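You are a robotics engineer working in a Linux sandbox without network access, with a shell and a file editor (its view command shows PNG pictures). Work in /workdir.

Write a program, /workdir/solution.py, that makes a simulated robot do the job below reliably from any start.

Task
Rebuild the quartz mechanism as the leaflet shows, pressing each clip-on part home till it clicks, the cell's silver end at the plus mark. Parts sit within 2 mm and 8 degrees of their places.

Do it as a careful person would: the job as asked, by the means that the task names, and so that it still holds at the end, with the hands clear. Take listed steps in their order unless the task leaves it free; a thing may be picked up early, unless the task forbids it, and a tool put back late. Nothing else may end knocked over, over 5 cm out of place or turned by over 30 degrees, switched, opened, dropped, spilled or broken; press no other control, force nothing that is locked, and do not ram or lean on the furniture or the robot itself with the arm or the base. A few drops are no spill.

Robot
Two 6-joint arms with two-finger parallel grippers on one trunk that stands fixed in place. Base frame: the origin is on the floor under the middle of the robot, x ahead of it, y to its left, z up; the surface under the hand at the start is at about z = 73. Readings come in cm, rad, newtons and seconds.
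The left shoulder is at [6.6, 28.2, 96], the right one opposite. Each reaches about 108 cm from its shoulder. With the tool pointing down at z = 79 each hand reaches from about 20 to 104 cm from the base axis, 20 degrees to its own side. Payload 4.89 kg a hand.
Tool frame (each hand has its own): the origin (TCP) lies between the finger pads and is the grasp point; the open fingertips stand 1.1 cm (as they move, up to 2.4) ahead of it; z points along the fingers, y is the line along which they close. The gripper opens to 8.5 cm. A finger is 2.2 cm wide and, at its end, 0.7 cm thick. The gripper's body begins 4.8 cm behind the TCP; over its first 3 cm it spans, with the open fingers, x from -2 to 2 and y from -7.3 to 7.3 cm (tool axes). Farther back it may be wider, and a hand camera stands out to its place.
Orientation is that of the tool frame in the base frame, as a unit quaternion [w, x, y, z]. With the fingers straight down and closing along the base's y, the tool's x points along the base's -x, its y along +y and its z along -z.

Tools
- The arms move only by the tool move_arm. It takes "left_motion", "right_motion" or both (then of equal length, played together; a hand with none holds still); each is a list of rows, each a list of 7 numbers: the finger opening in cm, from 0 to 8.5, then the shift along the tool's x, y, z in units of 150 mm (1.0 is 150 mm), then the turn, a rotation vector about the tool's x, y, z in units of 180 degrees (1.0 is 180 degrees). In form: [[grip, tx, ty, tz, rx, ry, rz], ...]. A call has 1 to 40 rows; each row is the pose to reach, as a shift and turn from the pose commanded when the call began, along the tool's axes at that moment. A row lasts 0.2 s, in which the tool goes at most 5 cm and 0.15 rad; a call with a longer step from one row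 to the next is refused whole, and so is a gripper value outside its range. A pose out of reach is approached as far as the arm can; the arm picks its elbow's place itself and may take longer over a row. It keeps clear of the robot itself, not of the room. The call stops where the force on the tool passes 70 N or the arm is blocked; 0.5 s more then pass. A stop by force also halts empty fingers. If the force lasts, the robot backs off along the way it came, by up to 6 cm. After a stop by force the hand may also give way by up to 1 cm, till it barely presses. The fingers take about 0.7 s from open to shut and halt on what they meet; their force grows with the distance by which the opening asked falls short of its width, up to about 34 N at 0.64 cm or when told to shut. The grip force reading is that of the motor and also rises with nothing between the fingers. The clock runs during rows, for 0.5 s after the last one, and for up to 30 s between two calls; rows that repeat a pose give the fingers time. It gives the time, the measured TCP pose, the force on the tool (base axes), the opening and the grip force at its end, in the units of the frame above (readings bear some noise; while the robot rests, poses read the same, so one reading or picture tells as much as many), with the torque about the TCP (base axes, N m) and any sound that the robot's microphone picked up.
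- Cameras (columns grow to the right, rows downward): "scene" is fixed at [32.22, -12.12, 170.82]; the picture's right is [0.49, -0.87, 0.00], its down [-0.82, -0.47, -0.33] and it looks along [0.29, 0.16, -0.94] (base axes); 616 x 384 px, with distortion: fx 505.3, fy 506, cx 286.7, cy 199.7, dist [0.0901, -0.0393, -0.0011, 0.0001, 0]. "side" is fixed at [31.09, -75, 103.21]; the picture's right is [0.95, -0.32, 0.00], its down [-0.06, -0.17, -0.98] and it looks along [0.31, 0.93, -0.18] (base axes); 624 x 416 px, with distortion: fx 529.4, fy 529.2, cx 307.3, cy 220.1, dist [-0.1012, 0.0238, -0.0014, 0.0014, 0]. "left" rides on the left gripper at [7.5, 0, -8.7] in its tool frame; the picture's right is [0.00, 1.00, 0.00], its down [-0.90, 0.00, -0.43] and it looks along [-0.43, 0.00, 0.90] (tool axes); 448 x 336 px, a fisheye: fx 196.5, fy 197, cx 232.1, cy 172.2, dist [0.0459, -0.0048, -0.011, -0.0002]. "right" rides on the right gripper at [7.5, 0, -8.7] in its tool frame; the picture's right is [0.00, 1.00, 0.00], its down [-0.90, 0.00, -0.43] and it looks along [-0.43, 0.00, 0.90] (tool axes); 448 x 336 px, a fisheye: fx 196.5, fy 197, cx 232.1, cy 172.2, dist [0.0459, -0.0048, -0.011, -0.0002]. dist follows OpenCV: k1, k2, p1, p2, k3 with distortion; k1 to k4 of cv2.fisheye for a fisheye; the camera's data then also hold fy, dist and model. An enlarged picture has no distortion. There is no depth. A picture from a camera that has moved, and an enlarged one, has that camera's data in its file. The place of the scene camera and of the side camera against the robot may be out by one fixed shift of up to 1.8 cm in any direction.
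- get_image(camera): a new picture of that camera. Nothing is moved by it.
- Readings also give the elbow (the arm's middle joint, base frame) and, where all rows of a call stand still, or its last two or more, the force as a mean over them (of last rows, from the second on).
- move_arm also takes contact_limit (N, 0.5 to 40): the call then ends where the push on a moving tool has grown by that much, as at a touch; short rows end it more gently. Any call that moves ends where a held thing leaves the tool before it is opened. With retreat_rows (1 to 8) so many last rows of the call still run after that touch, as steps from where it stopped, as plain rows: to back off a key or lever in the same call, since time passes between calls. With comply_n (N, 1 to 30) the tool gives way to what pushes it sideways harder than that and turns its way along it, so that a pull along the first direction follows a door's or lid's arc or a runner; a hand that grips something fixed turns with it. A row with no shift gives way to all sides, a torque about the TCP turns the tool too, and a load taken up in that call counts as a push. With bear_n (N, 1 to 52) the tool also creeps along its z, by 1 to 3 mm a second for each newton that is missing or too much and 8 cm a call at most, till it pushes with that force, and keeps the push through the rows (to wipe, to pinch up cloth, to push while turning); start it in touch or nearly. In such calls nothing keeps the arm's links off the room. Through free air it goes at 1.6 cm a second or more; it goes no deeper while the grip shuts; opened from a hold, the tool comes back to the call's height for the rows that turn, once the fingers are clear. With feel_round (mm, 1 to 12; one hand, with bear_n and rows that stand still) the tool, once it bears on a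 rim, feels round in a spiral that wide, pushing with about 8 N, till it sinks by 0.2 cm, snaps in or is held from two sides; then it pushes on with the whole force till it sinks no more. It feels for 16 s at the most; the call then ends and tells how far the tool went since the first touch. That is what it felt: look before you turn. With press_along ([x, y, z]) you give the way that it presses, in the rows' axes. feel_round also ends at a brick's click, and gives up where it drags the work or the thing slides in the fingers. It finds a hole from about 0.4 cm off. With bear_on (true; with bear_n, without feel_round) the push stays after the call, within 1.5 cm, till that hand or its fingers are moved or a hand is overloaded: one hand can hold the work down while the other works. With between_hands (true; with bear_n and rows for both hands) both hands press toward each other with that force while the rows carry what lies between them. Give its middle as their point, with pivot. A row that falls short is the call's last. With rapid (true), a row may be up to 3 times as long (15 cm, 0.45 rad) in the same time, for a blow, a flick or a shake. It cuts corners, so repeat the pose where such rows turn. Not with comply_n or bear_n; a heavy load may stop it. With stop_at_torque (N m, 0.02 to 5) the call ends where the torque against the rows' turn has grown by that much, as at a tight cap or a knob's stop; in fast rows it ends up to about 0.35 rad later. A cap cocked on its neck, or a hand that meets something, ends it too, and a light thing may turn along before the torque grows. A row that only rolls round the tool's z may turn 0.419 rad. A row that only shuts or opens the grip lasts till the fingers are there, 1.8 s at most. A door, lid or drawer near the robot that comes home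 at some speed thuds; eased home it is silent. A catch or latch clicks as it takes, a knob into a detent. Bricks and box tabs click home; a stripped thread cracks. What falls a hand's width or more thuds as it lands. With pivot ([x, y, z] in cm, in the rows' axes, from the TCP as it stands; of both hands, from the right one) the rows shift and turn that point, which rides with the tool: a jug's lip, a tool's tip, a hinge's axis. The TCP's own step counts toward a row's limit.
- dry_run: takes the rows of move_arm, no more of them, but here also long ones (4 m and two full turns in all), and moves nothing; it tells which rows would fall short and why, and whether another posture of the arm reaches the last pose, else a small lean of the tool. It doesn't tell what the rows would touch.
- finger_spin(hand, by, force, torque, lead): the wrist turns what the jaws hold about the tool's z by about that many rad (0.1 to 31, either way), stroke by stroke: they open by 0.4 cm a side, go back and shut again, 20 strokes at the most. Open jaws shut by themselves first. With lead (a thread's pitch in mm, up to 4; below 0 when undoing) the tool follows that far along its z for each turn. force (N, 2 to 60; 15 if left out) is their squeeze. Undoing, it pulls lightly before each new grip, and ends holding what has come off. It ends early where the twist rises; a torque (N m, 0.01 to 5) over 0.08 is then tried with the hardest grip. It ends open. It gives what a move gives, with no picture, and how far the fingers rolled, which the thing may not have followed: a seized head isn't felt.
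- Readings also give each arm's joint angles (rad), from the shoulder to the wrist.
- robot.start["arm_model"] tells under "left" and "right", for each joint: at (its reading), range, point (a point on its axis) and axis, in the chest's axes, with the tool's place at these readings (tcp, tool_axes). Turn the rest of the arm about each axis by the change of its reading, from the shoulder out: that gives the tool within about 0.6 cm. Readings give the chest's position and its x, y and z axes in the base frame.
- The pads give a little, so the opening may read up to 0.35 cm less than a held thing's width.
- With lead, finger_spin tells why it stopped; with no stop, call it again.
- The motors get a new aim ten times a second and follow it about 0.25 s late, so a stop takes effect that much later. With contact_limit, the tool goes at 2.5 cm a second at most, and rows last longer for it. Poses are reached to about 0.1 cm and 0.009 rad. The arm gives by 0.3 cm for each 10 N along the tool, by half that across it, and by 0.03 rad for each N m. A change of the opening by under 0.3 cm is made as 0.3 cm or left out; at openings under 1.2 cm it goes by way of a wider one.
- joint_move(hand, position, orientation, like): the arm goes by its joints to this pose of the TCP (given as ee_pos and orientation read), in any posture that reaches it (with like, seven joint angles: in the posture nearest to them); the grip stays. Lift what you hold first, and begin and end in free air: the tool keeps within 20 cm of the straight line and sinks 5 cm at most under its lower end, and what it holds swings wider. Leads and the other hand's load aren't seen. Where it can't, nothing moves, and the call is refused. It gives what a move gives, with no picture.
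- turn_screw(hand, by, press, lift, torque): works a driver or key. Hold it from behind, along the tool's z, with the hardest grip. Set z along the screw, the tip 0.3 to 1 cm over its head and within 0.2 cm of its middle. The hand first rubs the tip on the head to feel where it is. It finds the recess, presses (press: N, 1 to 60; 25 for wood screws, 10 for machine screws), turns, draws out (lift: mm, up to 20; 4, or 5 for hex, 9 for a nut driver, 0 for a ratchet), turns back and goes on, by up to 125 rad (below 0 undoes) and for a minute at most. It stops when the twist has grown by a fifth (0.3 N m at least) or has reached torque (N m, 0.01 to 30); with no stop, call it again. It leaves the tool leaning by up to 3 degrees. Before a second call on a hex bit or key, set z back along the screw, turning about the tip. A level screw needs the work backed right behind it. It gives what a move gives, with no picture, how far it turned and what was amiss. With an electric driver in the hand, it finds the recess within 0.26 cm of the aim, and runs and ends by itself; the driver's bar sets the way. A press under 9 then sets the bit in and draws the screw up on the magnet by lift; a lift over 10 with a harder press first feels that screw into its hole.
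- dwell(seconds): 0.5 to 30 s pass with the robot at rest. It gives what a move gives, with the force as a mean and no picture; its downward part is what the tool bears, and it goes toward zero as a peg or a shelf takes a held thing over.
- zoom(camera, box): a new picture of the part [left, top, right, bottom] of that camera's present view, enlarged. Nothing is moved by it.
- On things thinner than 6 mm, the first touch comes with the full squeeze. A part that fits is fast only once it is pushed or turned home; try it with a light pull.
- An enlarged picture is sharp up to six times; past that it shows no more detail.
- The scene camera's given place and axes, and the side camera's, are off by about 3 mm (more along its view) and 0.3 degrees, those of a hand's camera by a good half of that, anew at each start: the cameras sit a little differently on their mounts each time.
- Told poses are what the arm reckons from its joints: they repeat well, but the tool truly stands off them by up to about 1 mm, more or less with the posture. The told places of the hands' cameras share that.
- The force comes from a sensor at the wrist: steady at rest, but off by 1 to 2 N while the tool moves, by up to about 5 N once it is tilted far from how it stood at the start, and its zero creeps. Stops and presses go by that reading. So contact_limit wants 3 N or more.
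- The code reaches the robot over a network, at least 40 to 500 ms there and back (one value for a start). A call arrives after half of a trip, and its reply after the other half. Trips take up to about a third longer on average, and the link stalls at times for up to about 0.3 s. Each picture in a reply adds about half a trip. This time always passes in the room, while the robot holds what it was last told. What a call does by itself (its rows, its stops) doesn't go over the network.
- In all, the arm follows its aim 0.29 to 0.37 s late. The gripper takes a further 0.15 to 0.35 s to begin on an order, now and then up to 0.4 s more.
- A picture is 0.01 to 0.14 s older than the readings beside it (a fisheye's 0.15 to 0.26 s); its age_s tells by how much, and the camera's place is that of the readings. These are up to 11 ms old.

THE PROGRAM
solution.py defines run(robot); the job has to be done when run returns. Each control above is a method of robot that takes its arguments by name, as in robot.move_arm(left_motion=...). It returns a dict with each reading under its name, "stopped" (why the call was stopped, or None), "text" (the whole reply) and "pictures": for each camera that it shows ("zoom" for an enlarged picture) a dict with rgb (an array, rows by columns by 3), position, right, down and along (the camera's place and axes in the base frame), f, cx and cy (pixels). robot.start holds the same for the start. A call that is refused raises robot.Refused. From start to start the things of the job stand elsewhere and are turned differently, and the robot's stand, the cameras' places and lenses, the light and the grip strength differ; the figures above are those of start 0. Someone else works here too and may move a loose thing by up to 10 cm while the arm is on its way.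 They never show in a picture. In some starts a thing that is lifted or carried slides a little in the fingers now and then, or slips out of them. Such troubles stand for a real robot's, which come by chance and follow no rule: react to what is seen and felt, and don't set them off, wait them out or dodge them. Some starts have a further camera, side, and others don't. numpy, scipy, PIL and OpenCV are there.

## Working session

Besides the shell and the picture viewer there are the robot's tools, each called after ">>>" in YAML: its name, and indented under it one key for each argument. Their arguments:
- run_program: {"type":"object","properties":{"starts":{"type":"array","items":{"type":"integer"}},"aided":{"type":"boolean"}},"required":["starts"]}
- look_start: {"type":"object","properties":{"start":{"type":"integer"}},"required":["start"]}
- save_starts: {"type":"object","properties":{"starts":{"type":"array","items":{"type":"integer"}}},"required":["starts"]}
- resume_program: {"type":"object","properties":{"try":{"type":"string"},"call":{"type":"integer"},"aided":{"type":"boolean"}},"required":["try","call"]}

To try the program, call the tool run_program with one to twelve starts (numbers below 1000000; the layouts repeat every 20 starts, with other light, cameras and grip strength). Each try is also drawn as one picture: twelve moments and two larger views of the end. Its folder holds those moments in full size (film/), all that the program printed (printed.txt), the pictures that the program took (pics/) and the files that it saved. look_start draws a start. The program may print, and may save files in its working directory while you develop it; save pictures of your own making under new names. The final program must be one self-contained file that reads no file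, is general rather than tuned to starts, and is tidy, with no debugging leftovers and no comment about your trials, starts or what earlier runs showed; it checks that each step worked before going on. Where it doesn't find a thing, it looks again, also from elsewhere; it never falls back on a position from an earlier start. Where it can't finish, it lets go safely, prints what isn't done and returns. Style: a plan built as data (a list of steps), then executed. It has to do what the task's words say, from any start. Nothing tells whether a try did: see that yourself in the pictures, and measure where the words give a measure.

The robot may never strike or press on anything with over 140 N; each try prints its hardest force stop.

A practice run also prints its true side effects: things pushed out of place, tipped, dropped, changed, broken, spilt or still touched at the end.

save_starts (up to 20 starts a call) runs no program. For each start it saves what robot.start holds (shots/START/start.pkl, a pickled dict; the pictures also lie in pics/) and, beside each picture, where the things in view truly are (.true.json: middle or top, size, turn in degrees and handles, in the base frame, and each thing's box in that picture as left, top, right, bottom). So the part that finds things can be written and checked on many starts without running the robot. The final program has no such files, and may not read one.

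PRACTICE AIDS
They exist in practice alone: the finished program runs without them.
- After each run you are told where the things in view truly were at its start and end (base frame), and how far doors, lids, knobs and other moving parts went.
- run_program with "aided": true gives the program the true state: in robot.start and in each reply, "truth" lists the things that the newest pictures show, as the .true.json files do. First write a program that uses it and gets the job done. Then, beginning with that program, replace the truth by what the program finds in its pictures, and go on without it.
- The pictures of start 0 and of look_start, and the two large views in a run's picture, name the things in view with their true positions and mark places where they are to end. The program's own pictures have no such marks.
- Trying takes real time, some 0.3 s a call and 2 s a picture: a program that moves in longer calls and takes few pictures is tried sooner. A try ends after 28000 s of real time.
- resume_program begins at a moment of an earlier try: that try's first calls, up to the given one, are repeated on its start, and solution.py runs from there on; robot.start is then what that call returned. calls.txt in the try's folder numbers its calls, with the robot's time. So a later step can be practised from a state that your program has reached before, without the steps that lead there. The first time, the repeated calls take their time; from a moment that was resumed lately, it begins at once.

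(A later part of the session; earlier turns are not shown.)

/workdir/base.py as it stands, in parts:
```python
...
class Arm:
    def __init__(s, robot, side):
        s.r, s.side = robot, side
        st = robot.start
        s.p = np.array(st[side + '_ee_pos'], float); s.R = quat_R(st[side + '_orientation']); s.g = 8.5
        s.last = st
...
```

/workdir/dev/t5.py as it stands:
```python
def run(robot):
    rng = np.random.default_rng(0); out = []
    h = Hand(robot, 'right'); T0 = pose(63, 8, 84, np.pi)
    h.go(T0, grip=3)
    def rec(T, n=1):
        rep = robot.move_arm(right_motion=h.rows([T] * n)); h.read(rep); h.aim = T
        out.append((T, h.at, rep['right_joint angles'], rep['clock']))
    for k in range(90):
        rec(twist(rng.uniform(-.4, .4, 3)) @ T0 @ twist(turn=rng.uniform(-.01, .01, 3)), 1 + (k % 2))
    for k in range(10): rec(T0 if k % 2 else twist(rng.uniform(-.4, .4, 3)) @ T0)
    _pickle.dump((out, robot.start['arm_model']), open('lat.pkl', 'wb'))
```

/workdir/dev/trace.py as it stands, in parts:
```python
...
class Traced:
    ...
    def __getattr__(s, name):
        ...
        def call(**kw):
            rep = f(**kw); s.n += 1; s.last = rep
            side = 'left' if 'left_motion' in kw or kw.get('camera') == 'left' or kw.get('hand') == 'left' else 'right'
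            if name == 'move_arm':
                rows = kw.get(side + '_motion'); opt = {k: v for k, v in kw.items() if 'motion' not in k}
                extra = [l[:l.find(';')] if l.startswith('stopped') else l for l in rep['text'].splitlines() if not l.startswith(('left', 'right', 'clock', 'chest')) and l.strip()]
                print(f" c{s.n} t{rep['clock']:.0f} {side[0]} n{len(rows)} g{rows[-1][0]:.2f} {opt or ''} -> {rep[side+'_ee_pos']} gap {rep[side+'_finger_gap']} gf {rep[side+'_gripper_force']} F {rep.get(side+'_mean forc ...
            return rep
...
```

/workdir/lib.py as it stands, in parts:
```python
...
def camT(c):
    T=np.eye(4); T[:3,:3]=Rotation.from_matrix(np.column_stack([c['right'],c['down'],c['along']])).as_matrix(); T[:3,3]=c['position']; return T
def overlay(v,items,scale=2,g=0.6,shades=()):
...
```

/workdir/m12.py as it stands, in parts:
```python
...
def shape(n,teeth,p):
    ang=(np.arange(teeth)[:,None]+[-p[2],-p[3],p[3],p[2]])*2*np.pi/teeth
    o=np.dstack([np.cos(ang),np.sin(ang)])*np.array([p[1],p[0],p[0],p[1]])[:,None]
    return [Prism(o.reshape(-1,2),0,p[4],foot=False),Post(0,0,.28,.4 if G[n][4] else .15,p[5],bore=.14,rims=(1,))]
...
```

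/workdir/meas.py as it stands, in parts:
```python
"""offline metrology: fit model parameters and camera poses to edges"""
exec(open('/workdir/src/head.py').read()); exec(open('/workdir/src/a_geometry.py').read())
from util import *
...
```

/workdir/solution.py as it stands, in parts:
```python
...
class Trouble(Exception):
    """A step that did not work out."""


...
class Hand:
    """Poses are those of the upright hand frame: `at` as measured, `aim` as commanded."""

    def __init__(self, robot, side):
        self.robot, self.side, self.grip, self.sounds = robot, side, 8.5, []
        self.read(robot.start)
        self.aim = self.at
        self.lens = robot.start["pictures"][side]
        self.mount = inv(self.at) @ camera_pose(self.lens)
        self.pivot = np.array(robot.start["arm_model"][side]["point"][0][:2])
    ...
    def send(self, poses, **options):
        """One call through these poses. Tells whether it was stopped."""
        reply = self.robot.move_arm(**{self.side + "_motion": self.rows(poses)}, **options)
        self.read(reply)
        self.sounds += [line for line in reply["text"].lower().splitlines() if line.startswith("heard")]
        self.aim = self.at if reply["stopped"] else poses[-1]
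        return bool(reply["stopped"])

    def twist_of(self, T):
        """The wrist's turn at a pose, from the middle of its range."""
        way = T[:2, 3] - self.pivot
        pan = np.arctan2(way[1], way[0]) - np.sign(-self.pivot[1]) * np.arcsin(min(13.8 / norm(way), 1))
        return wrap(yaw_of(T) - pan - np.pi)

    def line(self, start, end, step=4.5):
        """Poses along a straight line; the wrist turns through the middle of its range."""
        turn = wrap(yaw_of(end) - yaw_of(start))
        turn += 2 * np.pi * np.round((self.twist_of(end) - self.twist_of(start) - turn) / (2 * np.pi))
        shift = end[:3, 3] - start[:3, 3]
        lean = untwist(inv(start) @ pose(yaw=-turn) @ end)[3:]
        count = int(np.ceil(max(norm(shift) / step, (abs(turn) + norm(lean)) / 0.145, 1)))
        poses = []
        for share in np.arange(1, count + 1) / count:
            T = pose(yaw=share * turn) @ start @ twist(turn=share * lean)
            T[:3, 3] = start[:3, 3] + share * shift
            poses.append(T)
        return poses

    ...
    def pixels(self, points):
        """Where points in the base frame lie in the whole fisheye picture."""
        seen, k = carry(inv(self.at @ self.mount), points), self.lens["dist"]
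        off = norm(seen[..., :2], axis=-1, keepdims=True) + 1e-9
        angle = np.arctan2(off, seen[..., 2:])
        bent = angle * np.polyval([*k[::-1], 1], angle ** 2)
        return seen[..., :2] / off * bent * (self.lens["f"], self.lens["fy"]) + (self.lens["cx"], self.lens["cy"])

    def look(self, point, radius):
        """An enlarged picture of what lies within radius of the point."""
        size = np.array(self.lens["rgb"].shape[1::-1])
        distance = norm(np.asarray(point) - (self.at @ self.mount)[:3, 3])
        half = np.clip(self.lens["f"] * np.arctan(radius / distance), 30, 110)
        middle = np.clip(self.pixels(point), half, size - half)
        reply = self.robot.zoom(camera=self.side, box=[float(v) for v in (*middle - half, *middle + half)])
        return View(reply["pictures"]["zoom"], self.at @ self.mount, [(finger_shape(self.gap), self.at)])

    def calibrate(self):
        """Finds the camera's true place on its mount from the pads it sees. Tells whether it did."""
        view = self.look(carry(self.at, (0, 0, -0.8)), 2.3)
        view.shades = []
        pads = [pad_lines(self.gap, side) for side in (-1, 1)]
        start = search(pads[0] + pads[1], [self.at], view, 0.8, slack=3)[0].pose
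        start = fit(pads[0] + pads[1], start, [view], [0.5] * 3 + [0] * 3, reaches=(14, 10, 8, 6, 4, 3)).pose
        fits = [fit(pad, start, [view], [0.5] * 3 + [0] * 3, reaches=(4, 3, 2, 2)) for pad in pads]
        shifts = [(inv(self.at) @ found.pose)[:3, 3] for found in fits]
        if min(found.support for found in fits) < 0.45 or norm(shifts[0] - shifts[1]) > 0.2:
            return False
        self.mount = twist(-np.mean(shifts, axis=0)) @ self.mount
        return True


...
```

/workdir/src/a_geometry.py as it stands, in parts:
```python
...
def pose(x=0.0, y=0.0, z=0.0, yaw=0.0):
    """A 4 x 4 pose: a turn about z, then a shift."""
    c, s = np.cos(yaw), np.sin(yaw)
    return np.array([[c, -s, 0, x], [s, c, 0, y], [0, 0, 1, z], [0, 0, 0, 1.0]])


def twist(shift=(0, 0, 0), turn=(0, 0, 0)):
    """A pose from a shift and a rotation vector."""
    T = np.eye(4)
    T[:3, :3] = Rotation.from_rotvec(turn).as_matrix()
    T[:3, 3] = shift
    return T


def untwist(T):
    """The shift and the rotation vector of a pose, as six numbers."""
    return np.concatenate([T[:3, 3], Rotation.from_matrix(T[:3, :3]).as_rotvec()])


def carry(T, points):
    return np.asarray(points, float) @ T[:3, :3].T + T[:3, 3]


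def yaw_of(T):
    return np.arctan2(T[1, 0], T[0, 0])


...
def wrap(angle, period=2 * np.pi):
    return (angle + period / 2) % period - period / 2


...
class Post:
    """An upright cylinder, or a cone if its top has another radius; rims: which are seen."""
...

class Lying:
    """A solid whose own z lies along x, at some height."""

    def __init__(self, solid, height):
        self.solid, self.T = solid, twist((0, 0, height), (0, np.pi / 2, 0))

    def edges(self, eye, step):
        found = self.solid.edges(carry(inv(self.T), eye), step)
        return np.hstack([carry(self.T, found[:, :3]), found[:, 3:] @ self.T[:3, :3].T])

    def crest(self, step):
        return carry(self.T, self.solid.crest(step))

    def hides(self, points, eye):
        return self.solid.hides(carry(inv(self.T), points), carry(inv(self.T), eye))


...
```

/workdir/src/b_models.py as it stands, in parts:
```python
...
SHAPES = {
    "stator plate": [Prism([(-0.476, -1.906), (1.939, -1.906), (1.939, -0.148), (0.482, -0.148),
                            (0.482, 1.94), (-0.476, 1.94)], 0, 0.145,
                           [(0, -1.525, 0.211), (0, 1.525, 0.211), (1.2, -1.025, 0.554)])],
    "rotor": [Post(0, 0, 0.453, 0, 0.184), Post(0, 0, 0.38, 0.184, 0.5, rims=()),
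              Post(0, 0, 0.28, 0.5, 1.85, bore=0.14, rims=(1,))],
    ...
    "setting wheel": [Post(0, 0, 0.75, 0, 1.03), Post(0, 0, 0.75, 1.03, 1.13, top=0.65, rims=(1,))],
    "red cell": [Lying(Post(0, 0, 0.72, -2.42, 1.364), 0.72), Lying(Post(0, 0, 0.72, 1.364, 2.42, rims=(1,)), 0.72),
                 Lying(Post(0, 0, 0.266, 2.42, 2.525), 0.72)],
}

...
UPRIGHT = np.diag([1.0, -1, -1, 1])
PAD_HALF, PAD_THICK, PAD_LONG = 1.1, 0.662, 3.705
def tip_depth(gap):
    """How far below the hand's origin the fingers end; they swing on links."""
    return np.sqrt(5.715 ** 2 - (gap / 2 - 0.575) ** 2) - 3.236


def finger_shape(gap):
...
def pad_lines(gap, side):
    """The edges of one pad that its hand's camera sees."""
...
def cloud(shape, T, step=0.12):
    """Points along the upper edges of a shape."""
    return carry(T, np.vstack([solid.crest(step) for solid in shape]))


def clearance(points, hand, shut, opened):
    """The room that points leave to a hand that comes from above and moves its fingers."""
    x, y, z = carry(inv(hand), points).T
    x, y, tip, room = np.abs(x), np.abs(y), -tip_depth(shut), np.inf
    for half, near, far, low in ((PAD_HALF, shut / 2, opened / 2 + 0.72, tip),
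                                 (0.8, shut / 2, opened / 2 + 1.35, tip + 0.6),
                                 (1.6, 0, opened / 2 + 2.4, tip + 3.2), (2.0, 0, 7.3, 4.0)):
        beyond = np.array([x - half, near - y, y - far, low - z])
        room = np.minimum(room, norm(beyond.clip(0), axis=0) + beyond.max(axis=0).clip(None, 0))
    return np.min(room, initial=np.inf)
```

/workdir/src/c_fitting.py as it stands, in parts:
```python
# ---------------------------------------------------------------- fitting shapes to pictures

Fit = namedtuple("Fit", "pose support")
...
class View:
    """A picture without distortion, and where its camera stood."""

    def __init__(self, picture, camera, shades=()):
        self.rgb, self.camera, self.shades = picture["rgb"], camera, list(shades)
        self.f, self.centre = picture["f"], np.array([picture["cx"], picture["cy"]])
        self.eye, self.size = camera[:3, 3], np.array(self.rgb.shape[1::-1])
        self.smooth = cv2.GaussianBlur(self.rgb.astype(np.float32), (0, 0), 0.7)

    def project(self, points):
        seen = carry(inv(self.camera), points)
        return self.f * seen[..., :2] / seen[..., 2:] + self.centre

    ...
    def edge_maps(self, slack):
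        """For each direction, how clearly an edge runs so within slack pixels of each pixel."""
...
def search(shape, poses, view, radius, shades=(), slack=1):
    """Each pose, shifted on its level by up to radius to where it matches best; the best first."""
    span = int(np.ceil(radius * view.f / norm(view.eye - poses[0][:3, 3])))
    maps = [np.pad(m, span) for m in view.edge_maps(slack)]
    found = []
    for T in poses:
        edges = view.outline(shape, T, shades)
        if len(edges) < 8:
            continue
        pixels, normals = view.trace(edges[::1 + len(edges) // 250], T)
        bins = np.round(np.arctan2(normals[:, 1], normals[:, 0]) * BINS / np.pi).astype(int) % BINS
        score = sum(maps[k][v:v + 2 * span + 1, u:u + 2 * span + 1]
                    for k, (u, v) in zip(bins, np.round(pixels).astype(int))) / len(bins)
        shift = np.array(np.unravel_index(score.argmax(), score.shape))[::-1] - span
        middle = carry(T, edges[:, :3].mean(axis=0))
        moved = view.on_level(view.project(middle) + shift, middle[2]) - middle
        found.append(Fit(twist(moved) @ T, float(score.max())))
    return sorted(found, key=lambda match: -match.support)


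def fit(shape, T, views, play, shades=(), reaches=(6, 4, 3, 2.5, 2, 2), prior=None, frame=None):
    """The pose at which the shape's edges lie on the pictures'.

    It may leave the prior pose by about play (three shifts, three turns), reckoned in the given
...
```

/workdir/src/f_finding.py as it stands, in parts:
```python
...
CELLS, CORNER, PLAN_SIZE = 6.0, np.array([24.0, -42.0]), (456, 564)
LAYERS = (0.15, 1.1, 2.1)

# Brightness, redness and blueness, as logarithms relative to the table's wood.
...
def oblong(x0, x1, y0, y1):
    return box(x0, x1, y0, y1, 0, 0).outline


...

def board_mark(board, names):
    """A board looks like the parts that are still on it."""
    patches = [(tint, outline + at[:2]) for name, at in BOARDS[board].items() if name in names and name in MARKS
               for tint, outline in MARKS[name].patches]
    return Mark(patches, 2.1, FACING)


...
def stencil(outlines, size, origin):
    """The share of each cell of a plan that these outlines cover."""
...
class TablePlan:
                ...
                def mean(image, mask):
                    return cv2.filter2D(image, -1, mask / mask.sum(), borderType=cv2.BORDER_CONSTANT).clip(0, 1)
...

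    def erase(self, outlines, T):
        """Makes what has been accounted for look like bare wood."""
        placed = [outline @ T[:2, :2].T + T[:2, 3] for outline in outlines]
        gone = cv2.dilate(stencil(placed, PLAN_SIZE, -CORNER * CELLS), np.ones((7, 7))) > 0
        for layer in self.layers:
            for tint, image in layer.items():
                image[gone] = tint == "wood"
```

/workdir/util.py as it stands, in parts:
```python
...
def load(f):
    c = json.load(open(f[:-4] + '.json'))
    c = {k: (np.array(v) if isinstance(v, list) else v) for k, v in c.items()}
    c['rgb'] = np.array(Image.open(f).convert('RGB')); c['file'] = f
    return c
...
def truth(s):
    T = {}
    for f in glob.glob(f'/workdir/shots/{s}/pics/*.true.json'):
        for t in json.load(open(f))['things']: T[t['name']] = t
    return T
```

View /workdir/v/a.png

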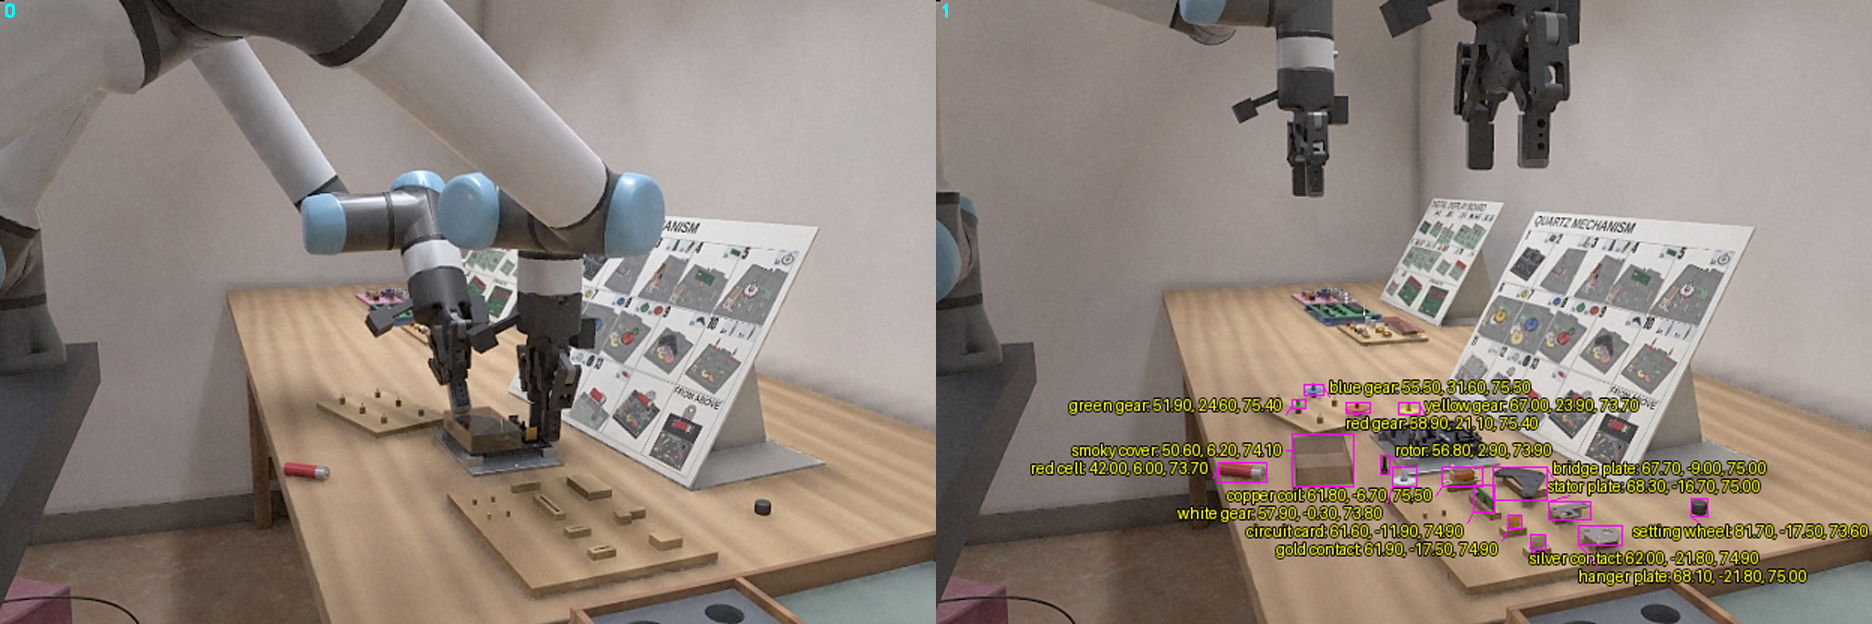

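```bash
cd /workdir && python3 - <<'E'
import re
p='src/a_geometry.py'; s=open(p).read()
s=s.replace('''class Lying:
    """A solid whose own z lies along x, at some height."""

    def __init__(self, solid, height):
        self.solid, self.T = solid, twist((0, 0, height), (0, np.pi / 2, 0))
''','''class Turned:
    """A solid in a pose of its own."""

    def __init__(self, solid, T):
        self.solid, self.T = solid, T
''')
s=s.replace('''def yaw_of(T):''','''def about(point, turn):
    """A turn about a point."""
    return twist(point, turn) @ twist(-np.asarray(point, float))


def above(T, height):
    return pose(z=max(height - T[2, 3], 0)) @ T


def yaw_of(T):''')
open(p,'w').write(s)
p='src/b_models.py'; s=open(p).read()
s=s.replace('''    "red cell": [Lying(Post(0, 0, 0.72, -2.42, 1.364), 0.72), Lying(Post(0, 0, 0.72, 1.364, 2.42, rims=(1,)), 0.72),
                 Lying(Post(0, 0, 0.266, 2.42, 2.525), 0.72)],
}''','''    "red cell": [Turned(post, twist((0, 0, 0.72), (0, np.pi / 2, 0))) for post in (
        Post(0, 0, 0.72, -2.42, 1.364), Post(0, 0, 0.72, 1.364, 2.42, rims=(1,)), Post(0, 0, 0.266, 2.42, 2.525))],
}
COVER_HOLE = [Post(2.89, 1.46, 0.3, 2.0, 2.05, rims=(1,))]''')
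a=s.index('def clearance')
s=s[:a]+'''def clearance(points, hand, shut, opened):
    """The room that points leave to a hand that comes from above and moves its fingers."""
    x, y, z = carry(inv(hand), points).T
    y, tip, room = np.abs(y), -tip_depth(shut), np.inf
    for back, front, near, far, low in (
            (-PAD_HALF, PAD_HALF, shut / 2, opened / 2 + 0.72, tip),
            (-0.8, 0.8, shut / 2, opened / 2 + 1.35, tip + 0.6),
            (-1.6, 1.6, -1, opened / 2 + 2.4, tip + 3.2), (-2, 2, -1, 7.3, 4), (-4, 4, -1, 4.5, 7.5),
            (-6.5, 11, -1, 2, 7), (-6.5, 6.5, -1, 6.5, 18)):
        beyond = np.array([back - x, x - front, near - y, y - far, low - z])
        room = np.minimum(room, norm(beyond.clip(0), axis=0) + beyond.max(axis=0).clip(None, 0))
    return np.min(room, initial=np.inf)


def radius_of(name):
    return norm(cloud(SHAPES[name], np.eye(4))[:, :2], axis=1).max()
'''
open(p,'w').write(s)
p='src/c_fitting.py'; s=open(p).read()
s=s.replace('''    def __init__(self, picture, camera, shades=()):
        self.rgb, self.camera, self.shades = picture["rgb"], camera, list(shades)
''','''    def __init__(self, picture, camera, shades=()):
        self.rgb, self.camera, self.shades = picture["rgb"], camera, list(shades)
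        self.finger_row, self.maps = np.inf, {}
''')
s=s.replace('''    maps = [np.pad(m, span) for m in view.edge_maps(slack)]
    found = []
''','''    if slack not in view.maps:
        view.maps[slack] = view.edge_maps(slack)
    maps = [np.pad(m, span) for m in view.maps[slack]]
    found = []
''')
s=s.replace('''        if len(edges) < 8:
            continue
''','''        if len(edges) < 8:
            found.append(Fit(T, -1.0))
            continue
''')
s=s.replace('''    return sorted(found, key=lambda match: -match.support)
''','''    return sorted(found, key=lambda match: -match.support)


def best_of(fits):
    return max(fits, key=lambda match: match.support)
''')
open(p,'w').write(s)
p='src/f_finding.py'; s=open(p).read()
s=s.replace('''LAYERS = (0.15, 1.1, 2.1)
''','''LAYERS = (0.15, 1.1, 2.1)
''')
s=s.replace('''def board_mark(board, names):''','''BENCH = oblong(-70, 35.5, -24.5, 50)  # its top, from the jig that is fixed on it


def board_mark(board, names):''')
a=s.index('    def erase')
s=s[:a]+'''    def erase(self, outlines, T, outside=False):
        """Makes what has been accounted for look like bare wood."""
        placed = [outline @ T[:2, :2].T + T[:2, 3] for outline in outlines]
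        gone = cv2.dilate(stencil(placed, PLAN_SIZE, -CORNER * CELLS), np.ones((7, 7))) > 0
        for layer in self.layers:
            for tint, image in layer.items():
                image[gone != outside] = tint == "wood"
'''
open(p,'w').write(s)
E
cat > src/d_hand.py <<'E'
# ---------------------------------------------------------------- one arm and its camera

class Trouble(Exception):
    """A step that did not work out."""


def camera_pose(picture):
    axes = np.column_stack([picture["right"], picture["down"], picture["along"]])
    return twist(picture["position"], Rotation.from_matrix(axes).as_rotvec())


class Hand:
    """Poses are those of the upright hand frame: `at` as measured, `aim` as commanded."""

    def __init__(self, robot, side):
        self.robot, self.side, self.sign = robot, side, 1 if side == "left" else -1
        self.grip, self.idle, self.clicked = 8.5, np.zeros(3), False
        self.read(robot.start)
        self.aim = self.at
        self.lens = robot.start["pictures"][side]
        self.mount = inv(self.at) @ camera_pose(self.lens)
        self.pivot = np.array(robot.start["arm_model"][side]["point"][0][:2])

    def read(self, reply):
        w, x, y, z = reply[self.side + "_orientation"]
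        self.at = twist(reply[self.side + "_ee_pos"], Rotation.from_quat([x, y, z, w]).as_rotvec()) @ UPRIGHT
        self.gap = max(reply[self.side + "_finger_gap"], 0.0)
        self.force = np.array(reply.get(self.side + "_mean force", reply[self.side + "_contact_force"])) - self.idle

    def send(self, poses, **options):
        """One call through these poses. Tells whether it was stopped."""
        steps = [untwist(UPRIGHT @ inv(self.aim) @ T @ UPRIGHT) for T in poses]
        rows = [[float(v) for v in (self.grip, *step[:3] / 15, *step[3:] / np.pi)] for step in steps]
        reply = self.robot.move_arm(**{self.side + "_motion": rows}, **options)
        self.read(reply)
        self.clicked |= bool(re.search(r"^heard.*(snap|click)", reply["text"].lower(), re.MULTILINE))
        self.aim = self.at if reply["stopped"] else poses[-1]
        return bool(reply["stopped"])

    def twist_of(self, T):
        """The wrist's turn at a pose, from the middle of its range."""
        way = T[:2, 3] - self.pivot
        pan = np.arctan2(way[1], way[0]) + self.sign * np.arcsin(min(13.8 / norm(way), 1))
        return wrap(yaw_of(T) - pan - np.pi)

    def line(self, start, end, step=4.5):
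        """Poses along a straight line; the wrist turns through the middle of its range."""
        turn = wrap(yaw_of(end) - yaw_of(start))
        if abs(turn) > 0.3 or norm(end[:3, 3] - start[:3, 3]) > 6:
            turn += 2 * np.pi * np.round((self.twist_of(end) - self.twist_of(start) - turn) / (2 * np.pi))
        shift = end[:3, 3] - start[:3, 3]
        lean = untwist(inv(start) @ pose(yaw=-turn) @ end)[3:]
        count = int(np.ceil(max(norm(shift) / step, (abs(turn) + norm(lean)) / 0.145, 1)))
        poses = []
        for share in np.arange(1, count + 1) / count:
            T = pose(yaw=share * turn) @ start @ twist(turn=share * lean)
            T[:3, 3] = start[:3, 3] + share * shift
            poses.append(T)
        return poses

    def go(self, *stations, grip=None, step=4.5, rest=0):
        """Through free air by way of these poses. At a rest the readings are taken as the truth."""
        self.grip = self.grip if grip is None else grip
        poses = [self.aim]
        for T in stations:
            poses += self.line(poses[-1], T, step) if not np.allclose(T, poses[-1]) else []
        poses = (poses[1:] or poses) + poses[-1:] * rest
        while poses:
            turned = [norm(untwist(inv(self.aim) @ T)[3:]) > 2.8 for T in poses[:40]] + [True]
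            batch, poses = poses[:turned.index(True)], poses[turned.index(True):]
            if self.send(batch) or norm(self.at[:3, 3] - batch[-1][:3, 3]) > 0.8:
                self.aim = self.at
                raise Trouble(f"the {self.side} arm was stopped on its way")
        if rest:
            miss = untwist(inv(self.aim) @ self.at)
            trust = 1.0 if norm(miss[:3]) > 0.17 else 0.5
            self.aim = self.aim @ twist(trust * miss[:3], trust * miss[3:])
            self.idle, self.force = self.idle + self.force, np.zeros(3)

    def settle(self, T, within=0.08, **options):
        """To a pose in free air, once more if the arm comes to rest too far from it."""
        for _ in range(3):
            self.go(T, rest=2, **options)
            if norm(self.at[:3, 3] - T[:3, 3]) <= within:
                return

    def lower(self, T, limit=4.0):
        """Slowly to a pose, or till it touches. Tells whether it did."""
        return self.send(self.line(self.aim, T, 0.45), contact_limit=limit)

    def rise(self, height, rest=0):
        """Straight up, slowly at first."""
        slowly = self.line(self.aim, pose(z=0.6) @ self.aim, 0.3)
        self.go(*slowly, pose(z=height) @ self.aim, step=2.0, rest=rest)

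    def press(self, force):
        """Down in small steps till a click, or till the push reaches this force. Then it eases off."""
        start = self.at[2, 3]
        for _ in range(int(force / 5) + 3):
            if self.clicked or self.force[2] > force or self.at[2, 3] < start - 0.6:
                break
            if self.send([twist((*(0.012 * self.force[:2]), -0.25)) @ self.aim] * 3):
                break
        self.send(self.line(self.aim, twist(self.at[:3, 3] - self.aim[:3, 3] + (0, 0, 0.02)) @ self.aim) * 2)

    def fingers(self, grip):
        self.grip = grip
        self.send([self.aim] * 2)

    def let_go(self):
        """Opens just enough to leave a thing where it is."""
        held = self.gap
        for more in (0.4, 0.7, 1.2):
            self.fingers(min(max(held + more, 0.25 + more), 8.5))
            if self.gap > held + 0.15:
                return
        raise Trouble(f"the {self.side} hand did not open")

    def holds(self, width):
        return self.grip == 0 and max(width - 0.36, 0.06) < self.gap < width + 0.16

    def pixels(self, points):
        """Where points in the base frame lie in the whole fisheye picture."""
        seen, k = carry(inv(self.at @ self.mount), points), self.lens["dist"]
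        off = norm(seen[..., :2], axis=-1, keepdims=True) + 1e-9
        angle = np.arctan2(off, seen[..., 2:])
        bent = angle * np.polyval([*k[::-1], 1], angle ** 2)
        return seen[..., :2] / off * bent * (self.lens["f"], self.lens["fy"]) + (self.lens["cx"], self.lens["cy"])

    def look(self, point, radius):
        """An enlarged picture of what lies within radius of the point."""
        size = np.array(self.lens["rgb"].shape[1::-1])
        distance = norm(np.asarray(point) - (self.at @ self.mount)[:3, 3])
        half = np.clip(self.lens["f"] * np.arctan(radius / distance), 30, 110)
        middle = np.clip(self.pixels(point), half, size - half)
        reply = self.robot.zoom(camera=self.side, box=[float(v) for v in (*middle - half, *middle + half)])
        view = View(reply["pictures"]["zoom"], self.at @ self.mount, [(finger_shape(self.gap), self.at)])
        view.finger_row = view.project(carry(self.at, (PAD_HALF + 0.1, 0, -0.1 - tip_depth(self.gap))))[1]
        return view

    def calibrate(self):
        """Finds the camera's true place on its mount from the pads it sees. Tells whether it did."""
        view = self.look(carry(self.at, (0, 0, -0.8)), 2.3)
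        view.shades = []
        pads = [pad_lines(self.gap, side) for side in (-1, 1)]
        start = search(pads[0] + pads[1], [self.at], view, 0.8, slack=3)[0].pose
        start = fit(pads[0] + pads[1], start, [view], [0.5] * 3 + [0] * 3, reaches=(14, 10, 8, 6, 4, 3)).pose
        fits = [fit(pad, start, [view], [0.5] * 3 + [0] * 3, reaches=(4, 3, 2, 2)) for pad in pads]
        shifts = [(inv(self.at) @ found.pose)[:3, 3] for found in fits]
        if min(found.support for found in fits) < 0.45 or norm(shifts[0] - shifts[1]) > 0.2:
            return False
        self.mount = twist(-np.mean(shifts, axis=0)) @ self.mount
        return True
E
python3 - <<'E'
import numpy as np
# check of the pan sign: the old form was pan = atan2 - sign(-pivot_y)*asin -> right (pivot_y<0): minus; left: plus
print('right', -1*1, 'left', 1*1)
import pickle
st=pickle.load(open('/workdir/shots/0/start.pkl','rb'))
for s in ('left','right'): print(st['arm_model'][s]['range'], st['arm_model'][s]['point'][0])
E
grep -h "in hand\|=====\|SEATED" runs/019_start0/log.txt runs/016_start0/log.txt runs/021_start0/log.txt | cut -c1-120 | head -60
```

```text
right -1 left 1
[[-2.96706, 2.96706], [-1.65806, 1.95477], [0.0, 0.0], [0.03491, 2.86234], [-1.15192, 4.76475], [-2.96706, 2.96706], [-3.05433, 3.05433]] [6.0, 42.0, 0.0]
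[[-2.96706, 2.96706], [-1.65806, 1.95477], [0.0, 0.0], [0.03491, 2.86234], [-1.15192, 4.76475], [-2.96706, 2.96706], [-3.05433, 3.05433]] [6.0, -42.0, 0.0]
===== silver contact 279
in hand [ 0.306 -0.145 -3.809] 5.5
in hand [ 0.31  -0.116 -3.811] 4.9
SEATED silver contact [ 0.011  0.035  0.     0.    -0.001 -0.007]
===== gold contact 304
in hand [ 0.332  0.124 -3.814] 3.9
in hand [ 0.329  0.136 -3.815] 4.0
SEATED gold contact [-0.017  0.022  0.003  0.    -0.002 -0.003]
===== smoky cover 330
in hand [-0.015  0.006 -3.046] 0.3
in hand [-0.026  0.007 -3.056] 0.4
SEATED smoky cover [-0.02  -0.045 -0.04   0.005 -0.002  0.001]
===== hanger plate 368
in hand [ 0.791  0.005 -1.944] 0.2
in hand [ 0.8   -0.003 -1.948] 0.2
SEATED hanger plate [ 0.009 -0.187 -0.    -0.003  0.     0.003]
===== setting wheel 405
in hand [-0.018  0.003 -2.961] 0.8
in hand [ 0.007  0.007 -2.975] 0.2
===== bridge plate 247
in hand [-1.328 -0.589 -1.265]
in hand [-1.321 -0.584 -1.256]
SEATED bridge plate [-0.024  0.005  0.016  0.002 -0.001 -0.004]
===== silver contact 279
in hand [ 0.275  0.022 -3.815]
in hand [ 0.268  0.015 -3.816]
SEATED silver contact [-0.073  0.09  -0.004  0.001 -0.    -0.003]
===== gold contact 326
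in hand [ 0.29   0.038 -3.818]
in hand [ 0.293  0.035 -3.818]
SEATED gold contact [-0.005 -0.089  0.004 -0.     0.002 -0.003]
===== smoky cover 372
in hand [ 0.043  0.034 -3.126]
in hand [ 0.037  0.036 -3.13 ]
SEATED smoky cover [-0.062 -0.031 -0.037  0.004 -0.001  0.   ]
===== hanger plate 408
===== hanger plate 368
in hand [ 0.841  0.007 -1.943] 0.3
in hand [ 0.85   0.017 -1.947] 0.5
SEATED hanger plate [-0.03   0.111 -0.006 -0.006 -0.     0.   ]
===== setting wheel 404
in hand [ 0.156  0.004 -2.871] 1.1
in hand [ 0.167  0.006 -2.878] 0.6
```

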